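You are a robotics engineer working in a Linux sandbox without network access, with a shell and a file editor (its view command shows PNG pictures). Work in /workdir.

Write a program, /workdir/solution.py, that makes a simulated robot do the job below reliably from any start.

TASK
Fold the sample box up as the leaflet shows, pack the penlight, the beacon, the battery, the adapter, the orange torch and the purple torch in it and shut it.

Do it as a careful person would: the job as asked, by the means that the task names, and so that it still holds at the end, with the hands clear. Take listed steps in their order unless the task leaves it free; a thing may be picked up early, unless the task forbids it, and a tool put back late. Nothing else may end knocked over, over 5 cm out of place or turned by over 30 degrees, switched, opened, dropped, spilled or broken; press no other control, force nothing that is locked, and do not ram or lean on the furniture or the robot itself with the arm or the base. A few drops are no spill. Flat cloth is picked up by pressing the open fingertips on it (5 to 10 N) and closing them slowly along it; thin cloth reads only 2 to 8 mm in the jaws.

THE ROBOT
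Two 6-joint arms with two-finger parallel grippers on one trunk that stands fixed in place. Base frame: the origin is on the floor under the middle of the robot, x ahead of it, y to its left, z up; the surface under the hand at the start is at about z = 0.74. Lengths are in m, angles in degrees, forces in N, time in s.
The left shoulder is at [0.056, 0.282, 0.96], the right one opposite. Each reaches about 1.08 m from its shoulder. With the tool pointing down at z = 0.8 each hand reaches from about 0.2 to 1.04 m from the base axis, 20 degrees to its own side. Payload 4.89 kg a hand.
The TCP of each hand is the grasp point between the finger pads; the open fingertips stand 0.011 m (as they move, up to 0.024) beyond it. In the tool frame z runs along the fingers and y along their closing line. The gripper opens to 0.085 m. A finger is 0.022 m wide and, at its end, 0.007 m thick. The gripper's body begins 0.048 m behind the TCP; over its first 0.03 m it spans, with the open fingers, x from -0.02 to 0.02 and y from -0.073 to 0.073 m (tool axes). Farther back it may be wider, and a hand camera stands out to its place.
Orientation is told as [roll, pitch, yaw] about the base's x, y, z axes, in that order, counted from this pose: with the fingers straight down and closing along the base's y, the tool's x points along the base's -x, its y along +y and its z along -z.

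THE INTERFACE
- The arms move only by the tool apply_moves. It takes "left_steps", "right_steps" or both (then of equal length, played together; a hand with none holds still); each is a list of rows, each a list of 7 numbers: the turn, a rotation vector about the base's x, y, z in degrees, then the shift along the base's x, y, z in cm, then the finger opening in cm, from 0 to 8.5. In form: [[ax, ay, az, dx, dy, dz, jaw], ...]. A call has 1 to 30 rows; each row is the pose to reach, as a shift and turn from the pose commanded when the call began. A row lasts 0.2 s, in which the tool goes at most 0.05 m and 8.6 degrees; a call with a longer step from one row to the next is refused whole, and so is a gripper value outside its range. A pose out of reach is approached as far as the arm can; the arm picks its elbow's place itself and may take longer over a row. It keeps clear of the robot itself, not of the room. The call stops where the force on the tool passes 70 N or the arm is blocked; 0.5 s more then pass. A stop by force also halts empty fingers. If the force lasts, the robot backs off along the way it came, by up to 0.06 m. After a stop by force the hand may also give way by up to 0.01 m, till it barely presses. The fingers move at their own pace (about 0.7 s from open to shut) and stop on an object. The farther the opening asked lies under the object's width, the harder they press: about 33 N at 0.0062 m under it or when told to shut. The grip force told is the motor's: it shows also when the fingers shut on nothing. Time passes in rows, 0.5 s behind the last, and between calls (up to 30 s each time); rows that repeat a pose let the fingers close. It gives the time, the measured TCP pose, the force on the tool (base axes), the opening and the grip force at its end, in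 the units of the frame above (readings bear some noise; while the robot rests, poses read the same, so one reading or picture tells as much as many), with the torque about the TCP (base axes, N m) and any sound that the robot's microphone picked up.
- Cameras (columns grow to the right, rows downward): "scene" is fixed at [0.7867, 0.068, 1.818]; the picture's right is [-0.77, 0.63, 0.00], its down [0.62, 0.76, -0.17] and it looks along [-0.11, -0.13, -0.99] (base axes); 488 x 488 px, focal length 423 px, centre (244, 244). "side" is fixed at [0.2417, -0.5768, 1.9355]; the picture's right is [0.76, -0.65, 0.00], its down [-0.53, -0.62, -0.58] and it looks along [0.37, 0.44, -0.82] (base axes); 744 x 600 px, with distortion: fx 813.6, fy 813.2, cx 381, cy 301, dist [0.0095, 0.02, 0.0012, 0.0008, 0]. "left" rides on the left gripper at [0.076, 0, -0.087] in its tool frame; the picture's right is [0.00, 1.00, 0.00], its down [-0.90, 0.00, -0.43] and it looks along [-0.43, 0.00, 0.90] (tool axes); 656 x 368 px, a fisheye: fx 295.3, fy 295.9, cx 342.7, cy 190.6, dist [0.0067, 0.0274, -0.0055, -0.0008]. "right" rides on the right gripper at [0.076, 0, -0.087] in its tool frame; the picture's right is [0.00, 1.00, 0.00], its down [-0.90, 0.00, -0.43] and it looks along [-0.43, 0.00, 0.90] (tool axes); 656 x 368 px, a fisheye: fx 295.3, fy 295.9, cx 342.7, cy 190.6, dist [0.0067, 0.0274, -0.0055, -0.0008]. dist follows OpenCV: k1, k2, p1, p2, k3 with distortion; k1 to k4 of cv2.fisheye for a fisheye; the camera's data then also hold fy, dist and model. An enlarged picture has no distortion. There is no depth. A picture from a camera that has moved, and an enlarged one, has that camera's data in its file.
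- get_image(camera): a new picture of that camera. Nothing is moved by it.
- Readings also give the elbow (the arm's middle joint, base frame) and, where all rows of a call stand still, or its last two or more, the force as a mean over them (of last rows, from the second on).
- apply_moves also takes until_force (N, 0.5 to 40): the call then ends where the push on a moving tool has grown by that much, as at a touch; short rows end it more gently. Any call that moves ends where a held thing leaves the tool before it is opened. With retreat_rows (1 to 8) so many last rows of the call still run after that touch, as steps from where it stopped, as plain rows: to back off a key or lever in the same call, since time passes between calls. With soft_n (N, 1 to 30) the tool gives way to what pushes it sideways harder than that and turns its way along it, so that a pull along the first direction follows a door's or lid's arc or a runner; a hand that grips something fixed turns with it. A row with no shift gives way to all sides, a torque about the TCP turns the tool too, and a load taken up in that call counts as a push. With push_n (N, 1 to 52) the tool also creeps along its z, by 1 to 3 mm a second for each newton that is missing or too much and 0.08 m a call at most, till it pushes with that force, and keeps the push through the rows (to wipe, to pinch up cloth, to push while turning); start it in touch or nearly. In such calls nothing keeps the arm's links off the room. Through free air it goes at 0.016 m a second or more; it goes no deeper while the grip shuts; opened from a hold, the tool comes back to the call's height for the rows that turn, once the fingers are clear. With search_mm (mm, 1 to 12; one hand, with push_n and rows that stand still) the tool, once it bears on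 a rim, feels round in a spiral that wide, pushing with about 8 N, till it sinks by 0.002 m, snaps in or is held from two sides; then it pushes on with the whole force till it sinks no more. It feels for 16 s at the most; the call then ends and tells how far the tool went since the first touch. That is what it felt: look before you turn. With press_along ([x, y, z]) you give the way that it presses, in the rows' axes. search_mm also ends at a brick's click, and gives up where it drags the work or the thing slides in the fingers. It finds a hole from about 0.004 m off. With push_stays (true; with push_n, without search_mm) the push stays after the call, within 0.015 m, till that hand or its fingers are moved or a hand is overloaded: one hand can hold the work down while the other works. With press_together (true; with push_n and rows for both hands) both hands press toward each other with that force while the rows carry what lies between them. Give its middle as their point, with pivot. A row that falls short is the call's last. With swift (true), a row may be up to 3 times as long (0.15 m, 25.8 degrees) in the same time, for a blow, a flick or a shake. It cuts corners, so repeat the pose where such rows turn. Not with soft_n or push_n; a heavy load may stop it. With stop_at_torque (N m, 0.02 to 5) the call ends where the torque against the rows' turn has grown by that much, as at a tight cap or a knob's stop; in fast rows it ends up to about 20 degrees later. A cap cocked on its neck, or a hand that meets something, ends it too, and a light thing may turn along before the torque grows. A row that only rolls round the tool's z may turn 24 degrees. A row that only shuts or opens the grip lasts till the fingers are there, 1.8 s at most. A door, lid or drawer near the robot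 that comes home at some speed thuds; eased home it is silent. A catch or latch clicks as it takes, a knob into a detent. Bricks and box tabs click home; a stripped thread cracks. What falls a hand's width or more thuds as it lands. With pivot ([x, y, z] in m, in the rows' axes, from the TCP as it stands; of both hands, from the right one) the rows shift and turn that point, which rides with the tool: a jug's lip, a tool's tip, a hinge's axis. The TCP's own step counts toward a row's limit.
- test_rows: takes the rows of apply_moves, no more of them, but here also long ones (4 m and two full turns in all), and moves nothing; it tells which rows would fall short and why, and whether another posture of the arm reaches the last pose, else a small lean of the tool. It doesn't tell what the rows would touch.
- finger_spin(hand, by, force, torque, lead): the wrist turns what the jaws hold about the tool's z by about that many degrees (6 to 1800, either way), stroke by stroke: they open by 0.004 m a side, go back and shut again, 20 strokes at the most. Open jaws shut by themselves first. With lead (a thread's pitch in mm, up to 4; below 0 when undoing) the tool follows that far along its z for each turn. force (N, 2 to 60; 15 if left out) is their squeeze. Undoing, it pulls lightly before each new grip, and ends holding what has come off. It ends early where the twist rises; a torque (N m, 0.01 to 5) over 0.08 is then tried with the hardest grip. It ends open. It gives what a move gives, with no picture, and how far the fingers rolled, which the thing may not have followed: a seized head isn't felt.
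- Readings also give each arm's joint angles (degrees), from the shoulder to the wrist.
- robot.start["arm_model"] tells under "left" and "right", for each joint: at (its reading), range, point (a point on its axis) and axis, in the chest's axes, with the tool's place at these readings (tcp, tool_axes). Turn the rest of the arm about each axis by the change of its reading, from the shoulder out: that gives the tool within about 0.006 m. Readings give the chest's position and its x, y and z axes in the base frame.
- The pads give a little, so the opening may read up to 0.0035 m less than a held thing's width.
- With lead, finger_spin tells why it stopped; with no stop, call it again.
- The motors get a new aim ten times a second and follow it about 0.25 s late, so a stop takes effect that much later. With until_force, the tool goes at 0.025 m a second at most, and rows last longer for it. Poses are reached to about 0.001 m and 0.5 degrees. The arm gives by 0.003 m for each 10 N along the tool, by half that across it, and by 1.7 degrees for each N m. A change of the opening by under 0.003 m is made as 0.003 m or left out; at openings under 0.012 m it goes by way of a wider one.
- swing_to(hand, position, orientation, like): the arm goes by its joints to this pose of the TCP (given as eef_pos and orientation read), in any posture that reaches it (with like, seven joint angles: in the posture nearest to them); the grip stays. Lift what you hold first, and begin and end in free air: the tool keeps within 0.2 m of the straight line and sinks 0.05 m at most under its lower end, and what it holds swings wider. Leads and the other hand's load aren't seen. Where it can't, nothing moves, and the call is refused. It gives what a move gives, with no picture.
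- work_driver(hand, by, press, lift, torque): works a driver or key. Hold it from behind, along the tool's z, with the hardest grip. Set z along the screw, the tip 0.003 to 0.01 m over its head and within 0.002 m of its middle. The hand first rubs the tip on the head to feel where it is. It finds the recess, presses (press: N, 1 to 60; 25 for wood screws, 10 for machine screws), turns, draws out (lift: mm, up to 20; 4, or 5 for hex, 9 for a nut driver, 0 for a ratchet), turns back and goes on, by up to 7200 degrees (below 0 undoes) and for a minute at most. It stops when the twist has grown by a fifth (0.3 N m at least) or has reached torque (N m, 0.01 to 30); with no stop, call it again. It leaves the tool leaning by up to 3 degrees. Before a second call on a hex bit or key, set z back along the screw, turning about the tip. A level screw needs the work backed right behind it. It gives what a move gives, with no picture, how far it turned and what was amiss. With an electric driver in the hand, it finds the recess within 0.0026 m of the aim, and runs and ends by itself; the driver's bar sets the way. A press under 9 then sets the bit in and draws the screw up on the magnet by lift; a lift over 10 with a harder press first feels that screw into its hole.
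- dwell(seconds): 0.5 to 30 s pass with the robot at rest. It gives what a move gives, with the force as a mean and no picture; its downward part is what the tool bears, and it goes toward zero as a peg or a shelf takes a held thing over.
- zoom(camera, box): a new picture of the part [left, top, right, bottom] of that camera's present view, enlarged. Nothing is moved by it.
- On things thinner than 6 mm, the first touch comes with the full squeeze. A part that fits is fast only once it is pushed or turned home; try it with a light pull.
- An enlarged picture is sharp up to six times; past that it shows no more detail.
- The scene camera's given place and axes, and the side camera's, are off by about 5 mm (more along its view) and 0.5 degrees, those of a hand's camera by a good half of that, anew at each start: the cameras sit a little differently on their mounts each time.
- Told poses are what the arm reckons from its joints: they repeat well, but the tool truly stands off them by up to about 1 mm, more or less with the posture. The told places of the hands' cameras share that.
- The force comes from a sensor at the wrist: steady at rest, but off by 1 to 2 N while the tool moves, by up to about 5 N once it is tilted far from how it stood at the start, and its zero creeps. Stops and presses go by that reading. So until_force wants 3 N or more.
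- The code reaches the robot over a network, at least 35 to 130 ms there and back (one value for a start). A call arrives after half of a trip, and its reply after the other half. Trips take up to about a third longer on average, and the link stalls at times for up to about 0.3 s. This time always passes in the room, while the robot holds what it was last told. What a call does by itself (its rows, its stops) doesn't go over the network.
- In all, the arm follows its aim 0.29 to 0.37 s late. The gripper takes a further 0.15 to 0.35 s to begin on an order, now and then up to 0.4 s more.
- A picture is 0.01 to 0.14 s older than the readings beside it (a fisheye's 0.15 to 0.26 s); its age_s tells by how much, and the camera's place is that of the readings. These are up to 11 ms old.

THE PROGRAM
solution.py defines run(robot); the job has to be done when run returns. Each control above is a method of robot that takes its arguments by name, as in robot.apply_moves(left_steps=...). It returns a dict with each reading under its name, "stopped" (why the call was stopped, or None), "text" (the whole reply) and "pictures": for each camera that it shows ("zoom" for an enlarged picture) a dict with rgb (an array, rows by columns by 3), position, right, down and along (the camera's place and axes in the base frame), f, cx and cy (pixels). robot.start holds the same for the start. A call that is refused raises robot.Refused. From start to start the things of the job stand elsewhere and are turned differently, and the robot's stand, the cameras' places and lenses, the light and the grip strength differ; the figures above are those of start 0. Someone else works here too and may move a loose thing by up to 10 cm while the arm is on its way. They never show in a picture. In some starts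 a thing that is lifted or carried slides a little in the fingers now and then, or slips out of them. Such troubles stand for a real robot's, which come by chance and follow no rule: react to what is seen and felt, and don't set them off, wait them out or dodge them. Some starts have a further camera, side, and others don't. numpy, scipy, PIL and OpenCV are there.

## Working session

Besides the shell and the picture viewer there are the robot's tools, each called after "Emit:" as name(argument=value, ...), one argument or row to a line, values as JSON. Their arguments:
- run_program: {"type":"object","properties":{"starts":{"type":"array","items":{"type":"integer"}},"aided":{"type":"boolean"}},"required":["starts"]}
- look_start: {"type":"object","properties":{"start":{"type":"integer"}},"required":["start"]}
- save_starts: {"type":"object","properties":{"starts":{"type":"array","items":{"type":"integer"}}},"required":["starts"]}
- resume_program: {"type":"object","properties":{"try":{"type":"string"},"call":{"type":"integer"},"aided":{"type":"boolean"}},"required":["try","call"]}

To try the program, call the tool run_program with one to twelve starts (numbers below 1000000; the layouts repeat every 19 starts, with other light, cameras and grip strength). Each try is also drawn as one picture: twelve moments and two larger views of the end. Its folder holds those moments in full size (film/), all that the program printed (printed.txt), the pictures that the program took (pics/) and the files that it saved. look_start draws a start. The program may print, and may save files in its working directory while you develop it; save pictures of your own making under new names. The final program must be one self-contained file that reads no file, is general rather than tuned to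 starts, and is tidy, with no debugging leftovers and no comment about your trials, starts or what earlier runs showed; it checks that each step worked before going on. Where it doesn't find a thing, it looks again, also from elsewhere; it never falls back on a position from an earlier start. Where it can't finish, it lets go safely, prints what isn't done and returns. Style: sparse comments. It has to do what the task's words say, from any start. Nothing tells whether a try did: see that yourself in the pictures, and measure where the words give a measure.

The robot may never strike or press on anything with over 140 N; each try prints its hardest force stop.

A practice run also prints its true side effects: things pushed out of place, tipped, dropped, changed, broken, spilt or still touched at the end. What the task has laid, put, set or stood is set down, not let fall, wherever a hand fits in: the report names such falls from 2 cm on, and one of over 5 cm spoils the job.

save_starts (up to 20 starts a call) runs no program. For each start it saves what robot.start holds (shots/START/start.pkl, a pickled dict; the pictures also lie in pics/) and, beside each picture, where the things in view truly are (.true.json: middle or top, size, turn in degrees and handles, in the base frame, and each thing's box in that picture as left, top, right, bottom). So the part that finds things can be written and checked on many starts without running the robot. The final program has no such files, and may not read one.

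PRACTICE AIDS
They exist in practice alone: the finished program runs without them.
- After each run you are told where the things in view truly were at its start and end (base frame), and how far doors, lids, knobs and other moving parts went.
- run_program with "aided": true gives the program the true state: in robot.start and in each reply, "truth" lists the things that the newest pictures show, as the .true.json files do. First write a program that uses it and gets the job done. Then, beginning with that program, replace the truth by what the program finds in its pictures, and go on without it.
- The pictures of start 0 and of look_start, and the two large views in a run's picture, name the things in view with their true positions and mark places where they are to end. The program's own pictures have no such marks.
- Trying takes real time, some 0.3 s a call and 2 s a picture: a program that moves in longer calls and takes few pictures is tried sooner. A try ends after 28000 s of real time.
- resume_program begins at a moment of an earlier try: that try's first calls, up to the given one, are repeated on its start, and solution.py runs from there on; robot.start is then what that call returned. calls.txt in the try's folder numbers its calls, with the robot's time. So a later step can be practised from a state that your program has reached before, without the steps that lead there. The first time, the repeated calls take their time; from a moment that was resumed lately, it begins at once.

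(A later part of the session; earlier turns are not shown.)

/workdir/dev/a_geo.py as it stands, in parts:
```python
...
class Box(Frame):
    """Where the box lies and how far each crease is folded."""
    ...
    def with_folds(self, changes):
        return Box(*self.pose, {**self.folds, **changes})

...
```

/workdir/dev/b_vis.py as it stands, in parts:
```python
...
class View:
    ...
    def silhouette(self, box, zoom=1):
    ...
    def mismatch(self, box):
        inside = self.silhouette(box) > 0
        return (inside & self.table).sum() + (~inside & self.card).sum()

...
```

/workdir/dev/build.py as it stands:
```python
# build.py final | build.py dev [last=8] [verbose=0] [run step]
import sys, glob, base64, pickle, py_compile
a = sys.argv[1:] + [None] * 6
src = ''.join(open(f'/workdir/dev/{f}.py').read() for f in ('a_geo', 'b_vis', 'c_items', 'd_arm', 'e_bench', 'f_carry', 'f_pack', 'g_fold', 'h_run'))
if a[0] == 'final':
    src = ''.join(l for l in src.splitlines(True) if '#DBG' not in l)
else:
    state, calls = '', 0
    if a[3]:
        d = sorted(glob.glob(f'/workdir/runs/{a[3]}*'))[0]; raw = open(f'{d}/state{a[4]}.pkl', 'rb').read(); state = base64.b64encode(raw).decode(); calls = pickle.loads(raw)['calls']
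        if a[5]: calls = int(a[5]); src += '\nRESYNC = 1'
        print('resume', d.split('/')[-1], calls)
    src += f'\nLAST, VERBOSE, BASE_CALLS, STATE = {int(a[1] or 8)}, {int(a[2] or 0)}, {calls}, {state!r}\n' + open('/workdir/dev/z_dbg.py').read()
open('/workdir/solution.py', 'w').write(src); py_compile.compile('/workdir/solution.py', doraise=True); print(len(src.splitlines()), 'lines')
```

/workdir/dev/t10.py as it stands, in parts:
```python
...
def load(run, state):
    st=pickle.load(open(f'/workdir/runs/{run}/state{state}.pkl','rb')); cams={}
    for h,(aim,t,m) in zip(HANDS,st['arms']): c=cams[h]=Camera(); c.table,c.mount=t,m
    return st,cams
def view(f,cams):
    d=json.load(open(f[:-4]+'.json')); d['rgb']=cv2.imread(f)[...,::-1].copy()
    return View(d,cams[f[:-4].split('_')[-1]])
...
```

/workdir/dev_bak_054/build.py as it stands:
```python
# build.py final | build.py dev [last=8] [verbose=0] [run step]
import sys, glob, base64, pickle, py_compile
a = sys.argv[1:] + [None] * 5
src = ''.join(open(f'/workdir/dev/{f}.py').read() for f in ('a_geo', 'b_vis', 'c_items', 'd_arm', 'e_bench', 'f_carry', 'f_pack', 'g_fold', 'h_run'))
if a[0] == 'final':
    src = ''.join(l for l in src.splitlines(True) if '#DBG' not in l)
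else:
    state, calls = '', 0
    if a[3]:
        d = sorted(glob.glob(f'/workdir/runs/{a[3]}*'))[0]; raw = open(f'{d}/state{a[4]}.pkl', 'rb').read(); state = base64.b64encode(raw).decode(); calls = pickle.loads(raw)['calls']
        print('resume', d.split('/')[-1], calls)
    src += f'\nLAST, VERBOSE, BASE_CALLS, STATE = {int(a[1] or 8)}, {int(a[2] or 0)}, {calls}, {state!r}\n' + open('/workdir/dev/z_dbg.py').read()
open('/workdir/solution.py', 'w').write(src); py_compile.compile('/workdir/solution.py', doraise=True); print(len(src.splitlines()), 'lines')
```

```bash
cd /workdir/dev; for s in 23 28; do python3 lg.py 057_start$s 4 4 | sed -n 2,48p | cut -c1-150; done
```

```text
[110 262s] == 4
[111 266s] l 14 tip [-0.7 36. 18. ] f [0.1 0.3 -0.1] j30
[112 267s] l 6 tip [-0.3 36. 9.3] f [0.3 0.3 1.3] j30 until_force
[113 269s] l 5 tip [0.5 36.1 8.6] f [-4.2 3.6 40.1] j32 push
[114 270s] l 3 tip [0.4 36.1 8.7] f [-2.3 2.2 39.6] j32 push push_stays
[115 273s] r 9 tip [19.7 -93.8 139.8] f [-0.3 -0.9 0. ] o [-2.4 2.5 39.6]
[117 274s] locate [646. -91.1 13.3] err [1.4 -2.5] m243 c0 ns=89/88 nfe=89/87 nbe=96/95 fs=89/88 ffe=90/86 fbe=95/95
[118 278s] r 14 tip [-0.6 -207.8 35.9] f [-1.6 0.7 0.7] o [-2.8 2.7 39.7]
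[119 280s] r 7 tip [-0.5 -208.2 9.5] f [-1.1 0.2 0.4] until_force o [-2.4 2.2 39.9]
[120 282s] r 7 tip [-0.5 -208.2 -0.1] f [-2.1 -0. 2.3] until_force o [-2.4 2. 39.5]
[121 284s] r 7 tip [-0.9 -203.6 0. ] f [-2.3 -0.5 0.7] until_force o [-2.6 2.4 39.5]
[122 285s] r 5 tip [-0.5 -203.5 0.1] f [-2.8 -8.2 0.6] push o [-2.4 2.5 39.6]
[123 288s] r 7 tip [-0.5 -200.3 26.4] f [-1.2 -6.3 0.8] push o [-2.3 2.2 39.1]
[124 290s] r 9 tip [-0.3 -185.1 56.1] f [-2.6 -6.6 1.5] push o [-2.2 2.6 39.1]
[125 292s] r 8 tip [0.3 -162.4 74.5] f [0.2 -4. 1.6] push o [-2.4 2.5 39.4]
[125 292s] peel edge -1.0 end -6.6/51
[126 295s] r 12 tip [-1.2 -209.1 5.2] f [-0.8 -0.2 0.8] o [-2. 2. 39.5]
[127 300s] r 22 tip [0.3 -91.6 83.8] f [-1.1 -1.8 1.6] o [-2.2 2.2 39.1]
[128 307s] r 30 tip [1. -48.3 8.3] f [-1.6 1.4 3.2] o [-1.9 2.6 39.1]
[129 309s] r 5 tip [0.7 -58.9 8.7] f [0.2 18.4 2.2] o [-0.9 -1.5 38.1]
[130 311s] r 10 tip [0.7 -72.5 10. ] f [-1.5 18.6 7.2] o [-1.4 -6.1 39.3]
[131 315s] r 12 tip [0.2 -87.6 60.5] f [-0.6 -0.1 0.4] o [-1.5 -5.3 39.9]
[132 318s] r 12 tip [0.7 -86.9 53.5] f [-7.6 0. 22.1] o [-1. -5.6 38.8]
[133 320s] r 5 tip [0.7 -87.3 90.7] f [-0.7 0.3 -0.1] o [-1.7 -4.9 40.2]
[134 323s] r 6 tip [0.7 -207.8 36.1] f [-0.6 -0.1 0.2] o [-1.5 -5. 40.1]
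[135 325s] r 7 tip [0.5 -208.3 8.4] f [-0.3 0.9 0.2] until_force o [-1.5 -4.6 39.8]
[136 327s] r 7 tip [0.7 -208. 0. ] f [0.5 -0.5 2.1] until_force o [-1.5 -4.8 39.6]
[137 329s] r 7 tip [0.6 -194.2 -0.1] f [-0.6 -1.4 1.2] until_force o [-1.4 -4.2 40. ]
[138 331s] r 5 tip [0.5 -188.8 -0.1] f [-0.9 -1.5 1.4] push o [-1.5 -4.5 39.7]
[139 332s] r 6 tip [0.8 -174.1 21.4] f [-1. -0.9 0.3] push o [-1.8 -4.5 40. ]
[139 332s] peel edge -15.7 end -26.7/16
[140 336s] r 12 tip [-1. -209.5 5.8] f [-0.1 -0.4 0.5] o [-1.5 -3.9 40.1]
[141 341s] r 22 tip [0.5 -91.6 83. ] f [-0.6 0.1 0.6] o [-1.7 -4.1 39.8]
[142 347s] r 30 tip [0.6 -49.6 6.8] f [-0.7 0.2 0.1] o [-1.2 -3.6 39.7]
[143 349s] r 5 tip [0.4 -66.6 6.5] f [-0.6 0.8 0. ] o [-1.4 -3.3 40.1]
[144 352s] r 10 tip [0.2 -74.8 7. ] f [1.4 19.1 0.2] o [-1.8 -4.9 39.9]
[145 355s] r 12 tip [0. -88.6 60.1] f [-0.2 0.1 1.1] o [-1.1 -3.4 39.9]
[146 358s] heard: click, click
[146 358s] r 12 tip [0.5 -88.7 51.6] f [-6.9 0.9 20.6] o [-0.5 -4.4 38.9]
[147 360s] r 5 tip [0.3 -89. 90.5] f [-0.9 0.6 0.3] o [-1.5 -3.7 40.1]
[148 361s] l 5 tip [-2.1 37.1 47. ] f [0.6 0.6 0. ] j30
[149 362s] l 3 tip [0.7 33.5 67.6] f [0.7 0.7 -0.6] j30
[150 366s] l 14 tip [-20. 399.5 240.4] f [0.3 0. -0.4]
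[324 691s] STOP  8 (right hand): the held thing left the tool
[174 362s] == 4
[175 367s] l 14 tip [0.5 36.3 17. ] f [-2.2 1.8 0.1] j30
[176 368s] l 6 tip [0.4 36.5 9.2] f [-2.6 1.6 0.5] j30 until_force
[177 370s] l 5 tip [1.8 36.6 8.5] f [-8.2 2. 40.4] j33 push
[178 371s] l 3 tip [1.1 36.6 8.3] f [-4.5 -0.3 39.4] j32 push push_stays
[179 375s] r 9 tip [19.9 -92.5 140.4] f [0.3 -0.2 0.4] o [-5.4 0.2 39.2]
[181 376s] locate [698.1 8.6 -6.5] err [1.3 -1.3] m266 c0 ns=90/88 nfe=91/88 nbe=96/95 fs=89/88 ffe=89/86 fbe=94/94
[182 379s] r 14 tip [-0.6 -207.3 36.3] f [0. -0.4 0.7] o [-5.2 0.3 39.7]
[183 382s] r 7 tip [-0.2 -206.6 9.5] f [0.3 0. 0.5] until_force o [-5.5 0.3 39.7]
[184 383s] r 7 tip [-0.6 -206.9 0.3] f [0.7 -0.3 1.8] until_force o [-5. -0.1 39.2]
[185 385s] r 7 tip [-0.2 -204.7 0.3] f [0.3 -3.1 1.7] until_force o [-5. 0.3 39.5]
[186 386s] r 5 tip [-0.1 -204.6 0.2] f [-1.3 -8.9 2.5] push o [-5.1 0.7 39.3]
[187 389s] r 7 tip [-0.1 -200.4 26.2] f [0.8 -7.1 0.3] push o [-5.1 0.7 39.2]
[188 391s] r 9 tip [-0.1 -185.2 56.3] f [-0.9 -6.9 2.3] push o [-5.2 0.5 39. ]
[189 393s] r 8 tip [-0.4 -163.8 76.2] f [-0.6 -3.8 2.1] push o [-5. 0.5 39. ]
[189 393s] peel edge 0.1 end -4.3/51
[190 396s] r 12 tip [-0. -209.3 5.4] f [0.6 -0.1 0.6] o [-5.4 0.6 39.2]
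[191 402s] r 22 tip [-0.1 -91.5 82.8] f [0.7 -2. 0.3] o [-5.2 0.8 38.8]
[192 408s] r 30 tip [-0.5 -47.5 8.4] f [1. 0.6 2.8] o [-5.2 0.9 39.2]
[193 410s] r 5 tip [-0.2 -57.2 8.1] f [1.8 19.4 -0.3] o [-5.4 -0.5 39.3]
[194 412s] r 10 tip [-0.3 -72.3 10.6] f [-0.2 16.9 6.1] o [-4.3 -2.9 39. ]
[195 416s] r 12 tip [-0.3 -88.1 60.2] f [0.4 -0.3 0.3] o [-4.7 -1.8 39.5]
[196 419s] r 12 tip [0.1 -87.7 53.9] f [-4.6 -0.9 19.9] o [-3.5 -2.1 38.3]
[197 420s] r 5 tip [-0.4 -87.4 89.8] f [0.1 0. 0. ] o [-4.7 -2.1 39.4]
[198 422s] r 6 tip [0.3 -208.5 36.2] f [0. -0.1 0.2] o [-5.3 -1. 40. ]
[199 424s] r 7 tip [0.6 -207.9 9.9] f [0.1 0.5 0.6] until_force o [-4.5 -2. 39.6]
[200 426s] r 7 tip [0.6 -208.1 0.3] f [-0.3 -0.9 1.9] until_force o [-4.5 -2. 39.1]
[201 428s] r 7 tip [0.4 -194.1 0.2] f [0.1 -0.7 0.6] until_force o [-4.7 -2.1 39.4]
[202 430s] r 5 tip [0.6 -186.2 0.3] f [0.4 -1.4 1.9] push o [-4.4 -1.9 39.3]
[203 432s] r 6 tip [0.2 -170.6 20.2] f [-0.1 -0. 0. ] push o [-4.6 -1.6 39.6]
[203 432s] peel edge -18.3 end -30.4/15
[204 435s] r 13 tip [-0.2 -209.3 6.4] f [-0.2 0.1 0.4] o [-4.2 -2. 39.4]
[205 440s] r 22 tip [0.3 -91.6 82.9] f [0.2 0.2 0.2] o [-4. -1.7 38.9]
[206 447s] r 30 tip [-0. -49.5 6.6] f [0.3 -0.8 0.5] o [-4.5 -1.7 39.4]
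[207 449s] r 5 tip [0.2 -67.1 6.1] f [0.7 -0.3 -0.1] o [-4.3 -1.5 39.5]
[208 451s] r 10 tip [-0. -74.1 6.5] f [0.5 21.1 0.1] o [-3.9 -4.2 39.1]
[209 455s] r 12 tip [0.2 -89. 60. ] f [0.2 0.2 0.4] o [-3.9 -3.9 39.2]
[210 458s] heard: click, click
[210 458s] r 12 tip [0.5 -87.4 52.1] f [-4.5 0.4 19.6] o [-3.4 -3.6 38.7]
[211 459s] r 5 tip [-0.1 -88.6 89.4] f [0.1 0.2 0.3] o [-4.2 -3.7 39.5]
[212 460s] l 5 tip [-3.4 37.8 47.6] f [-1.7 1.6 -1. ] j30
[213 462s] l 3 tip [1.5 34.6 67.3] f [-2.3 0.9 -1.3] j30
[214 465s] l 14 tip [-20.2 400.1 240.6] f [-1. -0.4 -0.1]
[331 708s] STOP  21 (left hand): the held thing left the tool
```

```bash
cd /workdir/dev; for s in 20 27; do python3 lg.py 057_start$s 2 2 | sed -n 17,60p | grep -v until_force | sed 's/ o \[.*//' | cut -c1-150; done; python3 lg.py 057_start26 5 5 | grep -v until_force | sed 's/ o \[.*//' | cut -c1-170
```

```text
[34 60s] r 5 tip [-128. -4.3 28.3] f [-0.1 0.8 -0.7] push
[35 61s] r 2 tip [-117.1 -4.6 25.7] f [0.1 -0.3 0.2] push
[35 61s] peel edge 0.3 end -17.9/51
[36 64s] r 12 tip [-151.8 -62.3 5. ] f [-0.2 0.5 -0.1]
[37 69s] r 19 tip [-58.9 -61.8 11.8] f [0.2 0.4 0.9]
[39 81s] r 7 tip [-109.5 -62. 35.6] f [0.3 -0.3 -0.2]
[40 83s] r 3 tip [-110.2 -61.6 75.2] f [-0.2 0.2 -0.5]
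[41 86s] r 12 tip [151.5 -5. 36.8] f [0.6 1.2 0.7]
[45 93s] r 5 tip [149.4 -5.3 0.9] f [6.8 0.5 2.3] push
[46 95s] r 5 tip [149. -5.4 1.2] f [20.4 1.1 1.8] push
[47 97s] r 4 tip [145.4 -5.8 12.4] f [19.5 -0.6 0.3] push
[48 98s] r 5 tip [135.9 -5.7 31.9] f [17.4 -1. 6.9] push
[49 100s] r 3 tip [128.3 -6. 39.9] f [16.4 -1.6 13.5] push
[49 100s] peel edge 1.5 end 0.2/51
[50 103s] r 11 tip [146. -61.7 1.2] f [-0.3 0.8 0.3]
[51 107s] r 19 tip [65.7 -62. 22.6] f [8.3 -0.1 21.7]
[53 120s] r 7 tip [110.5 -61.5 34.4] f [-0.2 0.1 0.2]
[54 121s] r 3 tip [109.9 -62. 74.6] f [-0.8 0.2 -0.4]
[55 125s] r 14 tip [0.7 -100. 129.9] f [-0.5 -0.4 0.2]
[57 126s] locate [621.6 -183.3 -4.8] err [-1.3 -0.4] m199 c1 ns=8/4 nfe=-16 nbe=-38/0 fs=96/94 ffe=-41/-40 fbe=-38/-40
[58 130s] r 15 tip [-150.2 -4.5 36.2] f [-1.1 0. 0.3]
[61 135s] r 1 tip [-150.5 -4.9 -0.1] f [0.6 1.2 -0.2]
[63 138s] r 5 tip [-147.8 -4.6 0.3] f [-7.5 -0.9 2.8] push
[64 140s] r 5 tip [-147.7 -5. 0.6] f [-20.7 1.3 5.9] push
[65 142s] r 4 tip [-142.6 -5. 11.8] f [-13.2 0.1 -0.9] push
[66 143s] r 5 tip [-135.2 -5.4 27.1] f [-19.5 -0.1 5.3] push
[67 145s] r 4 tip [-123.6 -5. 39.2] f [-14.8 -1.4 13.1] push
[67 145s] peel edge 0.2 end -3.1/55
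[68 148s] r 11 tip [-149.5 -61.9 5.6] f [0.9 0.6 0. ]
[69 152s] r 19 tip [-62.9 -61.7 20.1] f [-14.8 -1.9 21.6]
[71 165s] r 7 tip [-110.1 -62. 35.6] f [0.2 -0.1 -0.2]
[72 167s] r 3 tip [-110.1 -62.3 75. ] f [0.3 0.3 -0.1]
[73 170s] r 14 tip [-0.1 -99.6 130.2] f [0.5 0.8 -0.1]
[75 171s] locate [622.7 -183.5 -4.5] err [-2.3 -0.6] m232 c1 ns=96/95 nfe=-43/-41
[280 641s] STOP  4 (left hand): the held thing left the tool
[307 683s] STOP  9 (left hand): the held thing left the tool
[40 70s] peel edge -1.5 end -13.3/45
[41 73s] r 11 tip [-151.5 -62.4 5.4] f [-0.5 0.1 -0.1]
[42 78s] r 19 tip [-59.5 -61.6 11.9] f [-0.1 0.1 -0.2]
[44 91s] r 7 tip [-110.6 -61.5 34.5] f [0.1 -0.2 0. ]
[45 92s] r 3 tip [-110.1 -61.8 74.8] f [-0.1 0.2 -0.6]
[46 95s] r 12 tip [149.9 -4.8 36.6] f [-0.2 0.4 0.1]
[50 102s] r 5 tip [148.7 -4.7 0.3] f [7. 1.7 1.6] push
[51 104s] r 5 tip [148.1 -5.1 0.5] f [20.4 0.5 2.8] push
[52 106s] r 4 tip [145.1 -5.4 12.3] f [19.3 0.6 -1.2] push
[53 107s] r 5 tip [136.2 -5.6 31.1] f [19.1 -0.1 8. ] push
[54 109s] r 3 tip [127.1 -5.6 39.9] f [15.3 -1.4 11.8] push
[54 109s] peel edge 0.6 end -0.5/52
[55 112s] r 11 tip [147.3 -61.3 1.5] f [0.2 0.1 -0.1]
[56 116s] r 19 tip [65.1 -63.2 22.2] f [10.2 -2.1 20.4]
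[58 129s] r 7 tip [110. -62.5 33.9] f [-0.6 0.1 -0.1]
[59 130s] r 3 tip [109.6 -62.1 74.7] f [-0.2 0.2 0. ]
[60 134s] r 14 tip [-0.6 -100.1 129.7] f [0.4 0.5 -0.1]
[62 135s] locate [587.7 -109.9 -8.7] err [-0.2 -0.9] m244 c1 ns=2/2 nfe=-19 nbe=-38/0 fs=96/95 ffe=-42/-41 fbe=-38/-41
[63 139s] r 15 tip [-150.6 -5.4 36.3] f [-0.3 0.3 0.2]
[67 146s] r 5 tip [-146.3 -5.4 0.5] f [-8.3 0.2 2.9] push
[68 147s] r 5 tip [-145.8 -5.5 0.7] f [-19.5 -1.3 5.1] push
[69 149s] r 4 tip [-145. -5.8 11.2] f [-18.6 -0.6 -0.3] push
[70 151s] r 5 tip [-135.3 -5.9 30.2] f [-16.8 -3.1 6.2] push
[71 152s] r 3 tip [-125.5 -5.6 39.5] f [-15.1 -3.6 11.8] push
[71 152s] peel edge -1.7 end -1.8/54
[72 155s] r 11 tip [-149.7 -62.1 5.7] f [-0.3 0.5 0.1]
[73 159s] r 19 tip [-62.9 -62.2 18.8] f [-14.2 -3.3 17. ]
[75 172s] r 7 tip [-109.6 -62.2 34.2] f [-0.2 0.4 -0.3]
[76 173s] r 3 tip [-109.5 -61.7 74.5] f [-0.4 0.3 -0.4]
[77 177s] r 14 tip [0.2 -100.3 129.9] f [-0.5 0.6 -0.2]
[79 178s] locate [589.9 -109.8 -8.5] err [0.1 -0.8] m246 c1 ns=96/95 nfe=-46/-43 nbe=-38/-43
##### 057_start26
[121 299s] == 5
[122 303s] r 10 tip [0.5 199.8 17.9] f [-0.8 -0.9 -0.9] j30
[124 307s] r 5 tip [1. 199.5 7.5] f [-10.1 -0.8 42. ] j32 push
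[125 308s] r 3 tip [0. 199.8 7.6] f [-3.5 0.1 40.6] j32 push push_stays
[126 311s] l 5 tip [20. 330.7 140.5] f [0.1 0.1 0.6]
[128 312s] locate [686.7 -37.2 20.4] err [1.5 -0.7] m197 c1 nbe=95/95 fbe=95/95
[129 315s] l 9 tip [137.1 215.5 37.4] f [-0.8 0.6 -0.7]
[133 322s] l 5 tip [132.9 215.5 0.9] f [8.5 -0.5 0.4] push
[134 324s] l 5 tip [132.9 215.7 1.5] f [21.1 -1.5 1.2] push
[135 325s] l 3 tip [132.6 216. 9.6] f [22.3 -1.9 -0.5] push
[136 326s] l 4 tip [125.4 216.3 26. ] f [18. 0.2 5.4] push
[137 328s] l 3 tip [112.3 215.8 28.3] f [7.3 0.4 3.8] push
[137 328s] peel edge -1.1 end -7.0/54
[138 330s] l 11 tip [136.4 275.3 4.8] f [-0.2 0.7 0.5]
[139 335s] l 18 tip [65.2 274.8 16.2] f [3. 1.5 3.7]
[141 347s] l 6 tip [105.5 274.8 29.1] f [-1.1 1. -0.3]
[142 348s] l 3 tip [106. 275.1 68.5] f [-0.1 0.5 -0.1]
[143 352s] l 12 tip [-137.7 214.9 36.4] f [-0.4 0.1 0.4]
[146 356s] l 1 tip [-137.2 215.1 0.2] f [-0.1 -0.6 0. ]
[148 360s] l 5 tip [-134. 215.2 0.4] f [-8.5 2.4 0. ] push
[149 361s] l 5 tip [-132.5 215.1 0.1] f [-19.1 0.7 1.8] push
[150 363s] l 3 tip [-131.6 215.2 9.9] f [-19.9 1.8 -1.2] push
[151 365s] l 4 tip [-124.7 215.2 24.9] f [-19. 2.6 6.4] push
[152 366s] l 3 tip [-114.7 214.8 33.7] f [-13.7 4.4 10.8] push
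[152 366s] peel edge -1.5 end -1.2/56
[153 369s] l 11 tip [-136.4 275.3 5.3] f [0.2 0.3 0.2]
[154 373s] l 18 tip [-64.9 275. 15.6] f [-4. -0. 3.9]
[156 386s] l 6 tip [-105.9 274.9 28.7] f [-0.6 0.2 -0.6]
[157 387s] l 3 tip [-105.8 275.2 68.8] f [-0.3 0. -0.5]
[158 390s] l 14 tip [0. 368.1 35.9] f [-0.3 0.5 0.3]
[162 397s] l 5 tip [0.2 365.5 0.8] f [1.3 7.8 2.4] push
[163 399s] l 5 tip [0.1 365.4 1. ] f [0.4 19.9 3.9] push
[164 400s] l 3 tip [0.2 364.2 10.2] f [-0.9 21.2 0.5] push
[165 402s] l 4 tip [0.1 356.7 26.6] f [-2.8 16.6 7.1] push
[166 403s] l 3 tip [-0. 349. 34.3] f [-2.8 13.7 11.9] push
[166 403s] peel edge -0.1 end 1.0/53
[167 405s] l 7 tip [-0.4 367.3 4.5] f [-0.3 1.2 0.2]
[168 408s] l 10 tip [0.4 326.1 29.9] f [0.5 3.7 1.5]
[169 409s] l 3 tip [-0.1 354.3 28.8] f [-0.4 -0.4 -0.1]
[170 410s] l 3 tip [0.1 354.4 68.8] f [-0.6 0. -0.4]
[171 412s] l 4 tip [-0.3 339.6 130.3] f [-0.1 0.6 -0.2]
[173 413s] locate [687.1 -37.4 20.2] err [-0.9 -0.1] m74 c1 flap=43/45 nw=0/93 fw=95/93
[174 416s] l 15 tip [-137.6 214.8 36.1] f [-0. -0.3 0.3]
[177 422s] l 1 tip [-137.1 214.8 0.5] f [0.1 0.1 0.3]
[179 425s] l 5 tip [-115.1 214.8 -0.2] f [-0.5 -0.1 0.2] push
[180 427s] l 5 tip [-93.3 214.8 0.8] f [-10.6 0.2 3. ] push
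[181 428s] l 1 tip [-93.1 214.7 0.9] f [-15.3 -1.5 -1.4] push
[181 428s] peel edge -40.2 end -39.4/-83
[182 431s] l 13 tip [-134.8 275.1 6.7] f [0.1 0.3 0.4]
[183 435s] l 17 tip [-63.9 275. 15.9] f [-2. 2. 3.2]
[185 448s] l 6 tip [-106.1 275.3 29.7] f [0.4 0.3 -0.2]
[186 449s] l 3 tip [-105.8 274.6 69.3] f [-0.8 0.4 0.1]
[187 452s] l 14 tip [0.2 340.3 130. ] f [-0.7 -0.3 0.4]
[189 453s] locate [687.1 -37.5 20.2] err [-1. -0.2] m73 c1 nw=10/94
[190 457s] l 15 tip [-137.6 215.4 36. ] f [-0.8 0.7 1.2]
[193 462s] l 1 tip [-137.2 215.7 0.3] f [-0. 0.9 -0.2]
[195 466s] l 5 tip [-116.8 215.5 0.1] f [-0.8 0.5 1. ] push
[196 468s] l 5 tip [-93.5 214.9 0.8] f [-1.7 0.8 2.3] push
[197 469s] l 1 tip [-93.4 215.3 1.1] f [-12.2 -1.2 -0.1] push
[197 469s] peel edge -40.1 end -39.4/-45
[198 472s] l 13 tip [-134.6 274.7 7.8] f [-0.4 0.5 0.1]
[199 476s] l 17 tip [-64.2 275.4 15.6] f [-2.5 1.4 3.1]
[201 488s] l 6 tip [-106.5 275.4 28.8] f [-0.6 0. -0.1]
[202 490s] l 3 tip [-106.1 275.5 68.9] f [-0.7 1.1 -0.9]
[203 493s] l 14 tip [0.3 339.6 130. ] f [-0.5 0.1 0. ]
[205 494s] locate [687. -37.7 20.2] err [-1.2 -0.3] m73 c1 nw=20/94
[206 498s] l 15 tip [-139.7 274.4 5.4] f [-0.7 -0.1 0.4]
[207 503s] l 19 tip [-62.1 274.8 10.7] f [-2.7 0.7 3.4]
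[209 515s] l 7 tip [-103.1 275.3 28.6] f [-0.3 0.7 -0.6]
[210 516s] l 3 tip [-103.4 274.6 67.9] f [-0.3 0. -0.3]
[211 520s] l 14 tip [-0.5 340.4 130.5] f [-0.4 0.3 0.4]
[213 521s] locate [687.1 -37.8 20.1] err [-1.1 -0.5] m73 c1 nw=93/100
[214 522s] r 5 tip [-5.4 199.6 48.2] f [-0.3 -1.4 -1.9] j40
[215 524s] r 3 tip [-2.6 203.6 66.5] f [-0.4 -1.3 -1.1] j30
```

```bash
cd /workdir/dev; cat a_geo.py b_vis.py t10.py; ls ../runs/057_start26/pics | tr '\n' ' ' | cut -c1-1500
```

```text
"""Fold the sample box as its leaflet shows, pack the six samples and shut it."""
from collections import namedtuple

import cv2
import numpy as np
from scipy.ndimage import maximum_filter1d
from scipy.sparse.csgraph import shortest_path
from scipy.spatial.distance import cdist
from scipy.spatial.transform import Rotation

HANDS = ('left', 'right')
TABLE = 0.74
CARD = 0.003
UP = np.array([0.0, 0.0, 1.0])
FINGERS_DOWN = np.diag([-1.0, 1.0, -1.0])

# Box frame: origin under the middle of the base, y towards the lid, x away from the robot.
SIDE_X, EAR_Y, WALL_Y, WALL = 0.0865, 0.088, 0.0916, 0.049
LID_Y, LID, WING_X, FLAP = 0.1405, 0.173, 0.082, 0.040
FLAP_Y, FRONT_EDGE, RIM = LID_Y + LID, -0.1925, 0.052


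class Failed(Exception):
    pass


def vec(*values):
    return np.array(values, float)


def cos_sin(degrees):
    return np.cos(np.radians(degrees)), np.sin(np.radians(degrees))


def turn(axis, degrees):
    return Rotation.from_rotvec(vec(*axis) * np.radians(degrees)).as_matrix()


def make_panels():
    """name -> (parent, a point of its crease, the way out from the crease, outline), lying flat."""
    def both(*half):
        return list(half) + [(-x, y) for x, y in half[::-1]]

    panels = {
        'base': (None, None, None, both((SIDE_X, -WALL_Y), (SIDE_X, WALL_Y))),
        'front': ('base', (0, -WALL_Y), (0, -1), both((0.087, -WALL_Y), (0.087, -0.1406))),
        'top': ('front', (0, -0.1406), (0, -1), both((0.083, -0.1406), (0.083, -0.1475))),
        'inner': ('top', (0, -0.1475), (0, -1), both(
            (0.083, -0.1475), (0.080, FRONT_EDGE), (0.065, FRONT_EDGE), (0.064, -0.196),
            (0.030, -0.196), (0.029, FRONT_EDGE))),
        'back': ('base', (0, WALL_Y), (0, 1), both((0.0855, WALL_Y), (0.0855, LID_Y))),
        'lid': ('back', (0, LID_Y), (0, 1), both((WING_X, LID_Y), (WING_X, FLAP_Y))),
        'flap': ('lid', (0, FLAP_Y), (0, 1), both((0.076, FLAP_Y), (0.065, FLAP_Y + FLAP))),
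    }
    for s, where in ((-1, 'near '), (1, 'far ')):
        def mirrored(*outline):
            return [(s * x, y) for x, y in outline]

        edge = SIDE_X + WALL
        panels[where + 'side'] = ('base', (s * SIDE_X, 0), (s, 0), mirrored(
            (SIDE_X, -EAR_Y), (edge, -EAR_Y), (edge, EAR_Y), (SIDE_X, EAR_Y)))
        for way, name, end in ((-1, 'front ear', 0.1465), (1, 'back ear', 0.143)):
            panels[where + name] = (where + 'side', (0, way * EAR_Y), (0, way), mirrored(
                (0.0885, way * EAR_Y), (0.134, way * EAR_Y), (0.134, way * (end - 0.02)),
                (0.124, way * end), (0.0885, way * end)))
        panels[where + 'wing'] = ('lid', (s * WING_X, 0), (s, 0), mirrored(
            (WING_X, 0.1465), (0.0907, 0.148), (0.099, 0.1535), (0.107, 0.1625), (0.114, 0.1745),
            (0.122, 0.1925), (0.122, 0.292), (WING_X, 0.306)))
    return panels


PANELS = make_panels()


def placements(folds):
    """name -> (rotation, shift) that take a panel from its flat place to its folded one."""
    placed = {}
    for name, (parent, crease, out, _) in PANELS.items():
        if parent is None:
            placed[name] = np.eye(3), np.zeros(3)
            continue
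        pivot, bend = vec(*crease, CARD / 2), turn((out[1], -out[0], 0), folds.get(name, 0))
        rotation, shift = placed[parent]
        placed[name] = rotation @ bend, shift + rotation @ (pivot - bend @ pivot)
    return placed


def outline_samples():
    """Points round both faces of each panel, with the outline's direction at each."""
    names, points, tangents, faces = [], [], [], []
    for name, (*_, outline) in PANELS.items():
        for z in (0, CARD):
            corners = np.array([(x, y, z) for x, y in outline])
            first = len(points)
            for a, b in zip(corners, np.roll(corners, -1, 0)):
                count = int(np.linalg.norm(b - a) / 0.004) + 1
                points += [a + (b - a) * k / count for k in range(count)]
                tangents += [(b - a) / np.linalg.norm(b - a)] * count
            names += [name] * (len(points) - first)
            faces.append(slice(first, len(points)))
    return np.array(names), np.array(points), np.array(tangents), faces


OWNER, OUTLINE, TANGENT, FACES = outline_samples()
MEMBERS = {name: np.flatnonzero(OWNER == name) for name in PANELS}


class Frame:
    """Axes on the table; x points away from the robot, whichever way y does."""

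    def __init__(self, x, y, yaw):
        c, s = cos_sin(yaw)
        self.pose, self.origin, self.handed = vec(x, y, yaw), vec(x, y, TABLE), 1 if c > 0 else -1
        self.axes = np.array([(c * self.handed, s * self.handed, 0), (-s, c, 0), UP]).T

    def world(self, point):
        return self.origin + np.asarray(point, float) @ self.axes.T

    def local(self, point):
        return (np.asarray(point, float) - self.origin) @ self.axes


class Box(Frame):
    """Where the box lies and how far each crease is folded."""

    def __init__(self, x, y, yaw, folds):
        super().__init__(x, y, yaw)
        self.folds = dict(folds)

    def tool(self, yaw=0, lean_y=0):
        """Fingers down, closing along y at yaw 0, the gripper's body leaning towards +y."""
        rotation = turn((1, 0, 0), -lean_y) @ turn(UP, yaw)
        return self.axes @ rotation @ FINGERS_DOWN @ np.diag([1, self.handed, 1])

    def folded(self, flat=OUTLINE):
        points = np.empty_like(flat)
        for name, (rotation, shift) in placements(self.folds).items():
            points[MEMBERS[name]] = flat[MEMBERS[name]] @ rotation.T + shift
        return self.world(points)

    def polygons(self):
        points = self.folded()
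        return [points[face] for face in FACES]

    def surface(self):
        """Points spread over all panels."""
        points = self.folded()
        rings = [points[index].mean(0) * (1 - scale) + points[index] * scale
                 for index in MEMBERS.values() for scale in (1, 0.6, 0.2)]
        return np.vstack(rings)[::5]

    def with_folds(self, changes):
        return Box(*self.pose, {**self.folds, **changes})

    def shifted(self, by):
        return Box(*(self.pose + (*by, 0)), self.folds)


class Leaflet(Frame):
    """The leaflet leans back from its foot, whose middle is the origin."""
    HALF, SLOPE, HEIGHT = 0.21, 2.0, 0.27

    def surface(self):
        z, y = np.meshgrid(np.linspace(0, self.HEIGHT, 10), np.linspace(-self.HALF, self.HALF, 22))
        return self.world(np.c_[z.ravel() / self.SLOPE, y.ravel(), z.ravel()])


MAP_CORNER, MAP_SHAPE, MAP_CELL = vec(0.3, -0.8), (225, 375), 0.004


def to_cells(points):
    """Cells of the table's map, as an index."""
    cells = np.round((np.asarray(points)[..., :2] - MAP_CORNER) / MAP_CELL).astype(np.int32)
    return tuple(np.clip(cells, 0, np.subtract(MAP_SHAPE, 1)).T)


def cover(polygons):
    covered = np.zeros(MAP_SHAPE, np.uint8)
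    for polygon in polygons:
        cv2.fillPoly(covered, [np.c_[to_cells(polygon)[::-1]]], 1)
    return covered > 0


# Colours are log ratios less those of the table: warm is red over blue, green is green over both.
CARD_WARM, WHITE = 0.54, (0.16, 0, 0.3)


class Camera:
    """What is learnt of a hand camera: the table's colour in it and how it sits on its mount."""

    def __init__(self):
        self.table, self.mount = None, np.zeros(6)


class View:
    def __init__(self, picture, camera):
        self.data, self.camera = picture, camera
        self.axes = np.array([picture['right'], picture['down'], picture['along']], float)
        self.position = np.array(picture['position'], float)
        log = np.log(cv2.GaussianBlur(picture['rgb'].astype(np.float32), (0, 0), 0.8) + 4)
        red, green, blue = cv2.split(log)
        self.colour = np.dstack([red - blue, green - (red + blue) / 2, (red + green + blue) / 3])
        self.size = self.colour.shape[:2]
        if camera.table is None:
            camera.table = self.table_colour()
        self.colour -= camera.table
        self.colour[picture['rgb'].min(-1) > 235] = WHITE
        warm, green, light = cv2.split(self.colour)
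        neutral = (abs(green) < 0.09) & (light > -1.0)
        self.card = neutral & (warm > CARD_WARM * 0.6) & (warm < CARD_WARM * 1.5)
        self.table = neutral & (abs(warm) < 0.085)

    def table_colour(self):
        """The bluest colour that covers much of the work area."""
        grid = np.mgrid[0.5:1:0.005, -0.5:0.4:0.005].reshape(2, -1).T
        seen = self.sample(self.colour, self.project(np.c_[grid, np.full(len(grid), TABLE)]))
        seen = seen[seen[:, 2] > np.log(60)]
        counts, edges = np.histogram(seen[:, 0], np.arange(-1, 1, 0.04))
        warm = edges[np.argmax(counts > 0.3 * counts.max())] + 0.03
        return np.median(seen[abs(seen[:, 0] - warm) < 0.07], 0)

    def project(self, points, mount=None):
        mount = self.camera.mount if mount is None else mount
        ray = ((points - self.position) @ self.axes.T - mount[:3]) @ Rotation.from_rotvec(mount[3:]).as_matrix()
        radius = np.hypot(ray[..., 0], ray[..., 1]) + 1e-9
        angle = np.minimum(np.arctan2(radius, ray[..., 2]), 1.5)
        scale = angle * np.polyval([*self.data['dist'][::-1], 1], angle ** 2) / radius
        return np.stack([self.data['cx'] + self.data['f'] * scale * ray[..., 0],
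                         self.data['cy'] + self.data['fy'] * scale * ray[..., 1]], -1)

    @staticmethod
    def sample(image, pixels):
        """The image's values at these pixels, 0 outside it."""
        flat = pixels.reshape(-1, 2).astype(np.float32)
        padded = np.resize(flat, (len(flat) // 1000 + 1, 1000, 2))
        values = cv2.remap(image.astype(np.float32), padded, None, cv2.INTER_LINEAR)
        return values.reshape(-1, *image.shape[2:])[:len(flat)].reshape(*pixels.shape[:-1], *image.shape[2:])

    def plan(self, image, corner, shape, cell, height):
        """The image as seen from straight above on a level plane; rows run along x."""
        cells = np.moveaxis(np.indices(shape), 0, -1) * cell + corner
        return self.sample(image, self.project(np.dstack([cells, np.full(shape, TABLE + height)])))

    def silhouette(self, box, zoom=1):
        pixels = (self.project(box.folded()) + 0.5) * zoom - 0.5
        fixed = np.round(pixels * 8).astype(np.int32)
        mask = np.zeros(np.multiply(self.size, zoom), np.uint8)
        for under, over in zip(FACES[::2], FACES[1::2]):
            a, b = fixed[under], fixed[over]
            for shape in (a, b, *np.stack([a, b, np.roll(b, -1, 0), np.roll(a, -1, 0)], 1)):
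                cv2.fillPoly(mask, [shape], 1, shift=3)
        return mask

    def mismatch(self, box):
        inside = self.silhouette(box) > 0
        return (inside & self.table).sum() + (~inside & self.card).sum()

    def edges(self, box, reach):
        """Pair the box's silhouette with the card's edge against the table, up to reach pixels off."""
        pixels = self.project(box.folded())
        along = self.project(box.folded(OUTLINE + TANGENT * 0.001)) - pixels
        normal = along[:, ::-1] * (1, -1) / (np.linalg.norm(along, axis=1, keepdims=True) + 1e-9)
        mask = self.silhouette(box, 3)

        def covered(offset):
            return self.sample(mask, (pixels + normal * offset + 0.5) * 3 - 0.5) > 0.5

        normal *= np.where(covered(0.7), -1, 1)[:, None]
        index = np.flatnonzero(~covered(0.7) & ~covered(5) & covered(-0.7) & covered(-5))
        steps = np.arange(-reach - 4, reach + 4.1, 0.5)
        probes = pixels[index, None] + normal[index, None] * steps[:, None]
        card, table = self.sample(self.card, probes), self.sample(self.table, probes)
        warm = self.sample(self.colour[..., 0], probes) - CARD_WARM / 2
        here, after = warm[:, 8:-8], warm[:, 9:-7]
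        crossing = (here > 0) & (after <= 0) & (card[:, :-16] > 0.5) & (table[:, 16:] > 0.5)
        offsets = np.where(crossing, steps[8:-8] + 0.5 * here / np.maximum(here - after, 1e-6), np.inf)
        offset = offsets[np.arange(len(index)), np.argmin(abs(offsets), 1)]
        found = np.isfinite(offset)
        contradicted = ~found & ((table[:, 0] > 0.5) | (card[:, -1] > 0.5))
        kept = index[found]
        return kept, normal[kept], pixels[kept] + normal[kept] * offset[found, None], contradicted.sum()


def best_cover(evidence, polygons, yaws):
    """The place and turn at which the polygons best cover the evidence on a map, and end where it does."""
    middle = MAP_CORNER + 100 * MAP_CELL

    def best_at(yaw):
        inside = cover(polygon[:, :2] @ turn(UP, -yaw)[:2, :2] + middle for polygon in polygons)[:201, :201]
        pattern = 2.0 * inside - cv2.dilate(inside.astype(np.uint8), np.ones((11, 11)))
        scores = cv2.filter2D(evidence.astype(np.float32), -1, pattern, borderType=cv2.BORDER_CONSTANT)
        return scores.max(), *MAP_CORNER + MAP_CELL * vec(*np.unravel_index(scores.argmax(), MAP_SHAPE)), yaw

    return max(map(best_at, yaws))[1:]


def search_box(views, folds, yaws):
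    evidence = sum(view.plan(view.card * 1.0 - view.table, MAP_CORNER, MAP_SHAPE, MAP_CELL, 0.01) for view in views)
    return Box(*best_cover(np.clip(evidence, -1, 1), Box(0, 0, 0, folds).polygons(), yaws), folds)


def search_leaflet(bare, box):
    """The leaflet's foot, where it hides the table beyond the blank."""
    evidence = np.where(bare | cover(box.polygons()), -1, 1)
    evidence[:to_cells(box.origin)[0]] = -1
    foot = np.array([(0, -1), (0, 1), (0.3, 1), (0.3, -1)]) * Leaflet.HALF
    return Leaflet(*best_cover(evidence, [foot], range(-30, 31, 2)))


def fit_box(views, box, loose=(), calibrate=False, slack=0.03):
    """Refine the box's pose, its loose creases and, if asked, the cameras' mounts; None if it won't fit."""
    cameras = list(dict.fromkeys(view.camera for view in views)) if calibrate else []
    prior = np.r_[box.pose, [box.folds.get(name, 0) for name in loose], np.zeros(6 * len(cameras))]
    spread = np.r_[slack, slack, 8, [10] * len(loose), ([0.003] * 3 + [0.005] * 3) * len(cameras)]

    def unpack(state):
        values = prior + state * spread
        mounts = dict(zip(cameras, values[3 + len(loose):].reshape(-1, 6)))
        return Box(*values[:3], {**box.folds, **dict(zip(loose, values[3:]))}), mounts

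    def misfit(state):
        guess, mounts = unpack(state)
        points = guess.folded()
        return np.concatenate([((view.project(points[index], mounts.get(view.camera)) - edge) * normal).sum(1)
                               for view, (index, normal, edge, _) in zip(views, pairs)])

    state, fitted, unit = np.zeros(len(prior)), box, np.eye(len(prior))
    for reach in (24, 12, 6, 3):
        pairs = [view.edges(fitted, reach) for view in views]
        slopes = np.array([misfit(state + step * 0.01) - misfit(state - step * 0.01) for step in unit]).T * 50
        for _ in range(4):
            residual = misfit(state)
            weights = 0.25 / (1 + (residual * 4 / reach) ** 2)
            knowledge = slopes.T * weights @ slopes + unit
            state = state - np.linalg.solve(knowledge, slopes.T * weights @ residual + state)
        fitted, mounts = unpack(state)
        for camera, mount in mounts.items():
            camera.mount = mount
    matched, contradicted = sum(len(pair[0]) for pair in pairs), sum(pair[3] for pair in pairs)
    own = 3 + len(loose)
    error = np.sqrt(np.diag(np.linalg.inv(knowledge[:own, :own])))[:3] * spread[:3]
    fit_box.info = (matched, contradicted, error * (1e3, 1e3, 1), np.sqrt(np.mean(residual ** 2)), pairs) #DBG
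    sure = matched > 5 * contradicted and max(error[:2]) < 0.0015 and error[2] < 0.8
    return fitted if sure else None
import sys, glob, json, pickle; sys.path.insert(0,'/workdir')
import solution; solution.P=lambda *a,**k:None
from solution import *
def load(run, state):
    st=pickle.load(open(f'/workdir/runs/{run}/state{state}.pkl','rb')); cams={}
    for h,(aim,t,m) in zip(HANDS,st['arms']): c=cams[h]=Camera(); c.table,c.mount=t,m
    return st,cams
def view(f,cams):
    d=json.load(open(f[:-4]+'.json')); d['rgb']=cv2.imread(f)[...,::-1].copy()
    return View(d,cams[f[:-4].split('_')[-1]])
if __name__=='__main__':
    run=sys.argv[1]; st,cams=load(run,7); p=np.array([*map(float,sys.argv[2:4]),TABLE+0.02]); lo,hi=map(int,sys.argv[4:6]); ims=[]
    for f in sorted(glob.glob(f'/workdir/runs/{run}/pics/*t.png')):
        n=int(f.split('/')[-1][:3])
        if not lo<=n<=hi: continue
        v=view(f,cams); px=v.project(p[None])[0]
        if not(20<px[0]<636 and 20<px[1]<348): continue
        c=v.colour[int(px[1]),int(px[0])]; s=sight_items(v)['adapter']
        print(f.split('/')[-1], px.round(), np.round(c*100), v.data['rgb'][int(px[1]),int(px[0])], [(np.round(x.centre*1e3),round(x.doubt*1e3,1)) for x in s], 'table', np.round(np.median(v.colour[v.table],0)*100))
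000_left.json 000_left.png 000_right.json 000_right.png 000_scene.json 000_scene.png 000_side.json 000_side.png 003_left.json 003_left.png 007_right.json 007_right.png 011_right.json 011_right.png 014_right.json 014_right.png 018_left.json 018_left.png 022_left.json 022_left.png 031_right.json 031_right.png 072_right.json 072_right.png 089_right.json 089_right.png 101_left.json 101_left.png 118_left.json 118_left.png 129_right.json 129_right.png 159_left.json 159_left.png 209_left.json 209_left.png 226_left.json 226_left.png 244_left.json 244_left.png 253_left.json 253_left.png 262_left.json 262_left.png 274_left.json 274_left.png 283_left.json 283_left.png 288_right.json 288_right.png 292_right.json 292_right.png 296_left.json 296_left.png 302_left.json 302_left.png 304_right.json 304_right.png 312_left.json 312_left.png 315_left.json 315_left.png 319_right.json 319_right.png 323_left.json 323_left.png 327_right.json 327_right.png 331_left.json 331_left.png 335_left.json 335_left.png 342_left.json 342_left.png 344_right.json 344_right.png 352_left.json 352_left.png 355_left.json 355_left.png 359_left.json 359_left.png 366_left.json 366_left.png 368_right.json 368_right.png 376_left.json 376_left.png 379_left.json 379_left.png 383_right.json 383_right.png 390_left.json 390_left.png 392_right.json 392_right.png 399_right.json 399_right.png 402_right.json 402_right.png 405_right.json 405_right.png 411_left.json 411_left.png 413_right.json 413_right.png 421_right.json 421_right.
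```

```bash
cd /workdir/dev; python3 build.py dev 8 1 >/dev/null; cat > t15.py <<'E'
from t10 import *
st,cams=load('057_start26',6); box=Box(*st['box'][0],st['box'][1]).with_folds({'near wing':93})
ims=[]
for n in ('209_left',):
    v=view(f'/workdir/runs/057_start26/pics/{n}.png',cams); im=v.data['rgb'][...,::-1].copy()
    m=np.zeros_like(im); m[v.card]=(0,140,255); m[v.table]=(200,120,0)
    c,_=cv2.findContours(v.silhouette(box),cv2.RETR_LIST,cv2.CHAIN_APPROX_NONE); cv2.drawContours(m,c,-1,(255,255,255),1)
    ims.append(np.hstack([im,m]))
    print([v.mismatch(box.with_folds({'near wing':a})) for a in range(0,101,10)])
cv2.imwrite('/workdir/tmp/a.png',np.vstack(ims))
E
python3 t15.py
```

```text
[np.int64(2395), np.int64(2396), np.int64(2396), np.int64(2395), np.int64(2396), np.int64(2396), np.int64(2396), np.int64(2396), np.int64(2398), np.int64(2406), np.int64(2900)]
```

View /workdir/tmp/a.png

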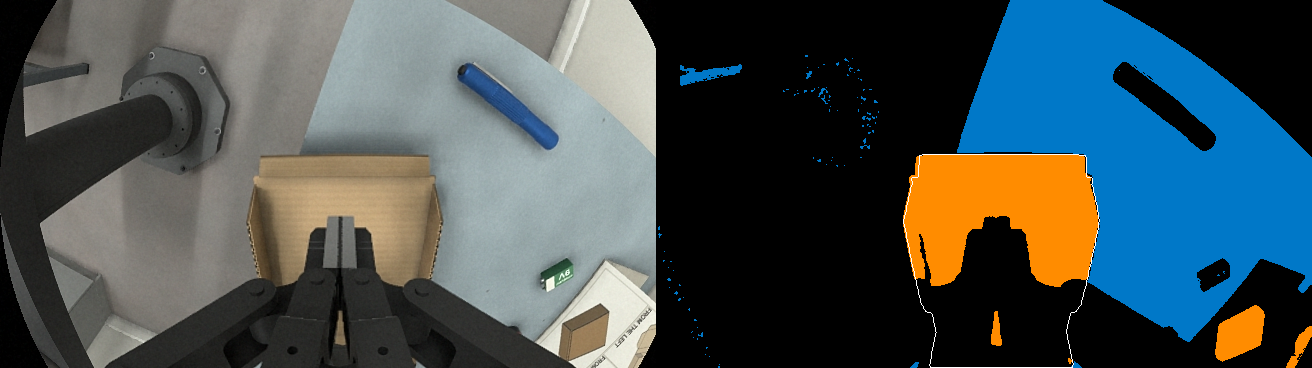

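```bash
cd /workdir/runs; python3 - <<'E'
import glob,re
for r in sorted(glob.glob('05[2457]*')):
    L=[re.sub(r' +',' ',l).replace('[ ','[') for l in open(r+'/log.txt')]
    try: a=[i for i,l in enumerate(L) if '== 4' in l][0]; b=[i for i,l in enumerate(L) if '== 5' in l][0]
    except: continue
    out=[]
    seg=L[a:b]
    for i,l in enumerate(seg):
        if re.search(r'mv . 30 tip',l):
            g=lambda l:[float(x) for x in re.search(r'tip \[(.*?)\] f \[(.*?)\]',l)[1].split()+re.search(r'tip \[(.*?)\] f \[(.*?)\]',l)[2].split()]
            m=[g(x) for x in seg[i+1:i+7] if ' mv ' in x]; c=any('click' in x for x in seg[i:i+6])
            out.append('%.0f/%.0fN  %.1f,%.1f/%.0fN top %.1f/%.0fN %s'%(m[0][1],abs(m[0][4]),m[1][1],m[1][2],abs(m[1][4]),m[3][2],m[3][5],'c' if c else 'NO'))
    print(r[:3],r[9:],' | '.join(out))
E
```

```text
052 0 -59/14N  -73.7,7.3/15N top 52.2/19N c
052 13 -57/21N  -73.9,10.9/14N top 52.5/16N c
052 15 -60/14N  -74.2,9.3/10N top 52.7/18N c
052 4 -60/14N  -74.1,7.6/16N top 52.3/18N c
052 5 -62/13N  -74.1,8.6/17N top 52.5/19N c
052 6 -57/21N  -72.4,10.1/18N top 52.4/16N c
052 9 -61/13N  -73.9,8.6/16N top 52.4/19N c
054 10 -61/14N  -73.6,8.6/19N top 53.0/19N c
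054 11 -62/13N  -74.7,8.0/16N top 52.5/20N c
054 12 -60/15N  -73.4,8.8/18N top 53.2/19N c
054 14 -61/14N  -74.3,8.5/16N top 52.6/22N c
054 16 -60/14N  -73.9,8.3/17N top 52.4/18N c
054 17 -60/14N  -74.1,7.6/16N top 52.5/18N c
054 18 -60/14N  -73.5,8.0/18N top 53.0/16N c
054 2 -58/21N  -74.1,9.9/17N top 52.2/19N c
054 7 -60/14N  -73.9,8.3/15N top 52.3/17N c
054 8 -61/16N  -73.8,8.0/19N top 52.5/20N c
055 1 -60/13N  -73.7,8.0/18N top 51.9/21N c
055 5 -61/14N  -74.2,8.7/18N top 52.5/20N c
055 8 -60/15N  -73.6,8.1/18N top 52.6/20N c
057 19 -59/15N  -73.7,8.2/16N top 52.4/18N c
057 20 -60/16N  -74.8,8.8/17N top 52.5/21N c
057 21 -60/14N  -73.1,8.5/19N top 52.2/20N c
057 22 -60/16N  -74.4,7.3/15N top 52.4/18N c
057 23 -59/18N  -72.5,10.0/19N top 53.5/22N NO | -67/1N  -74.8,7.0/19N top 51.6/21N c
057 24 -60/15N  -73.8,9.7/16N top 52.7/17N c
057 25 -60/14N  -73.9,8.0/16N top 52.5/17N c
057 26 -60/14N  -74.0,7.7/15N top 52.5/17N c
057 27 -60/16N  -74.0,9.2/19N top 52.0/20N c
057 28 -57/19N  -72.3,10.6/17N top 53.9/20N NO | -67/0N  -74.1,6.5/21N top 52.1/20N c
057 29 -60/13N  -73.8,7.9/16N top 52.7/18N c
057 30 -61/15N  -73.7,7.7/19N top 52.4/23N c
```

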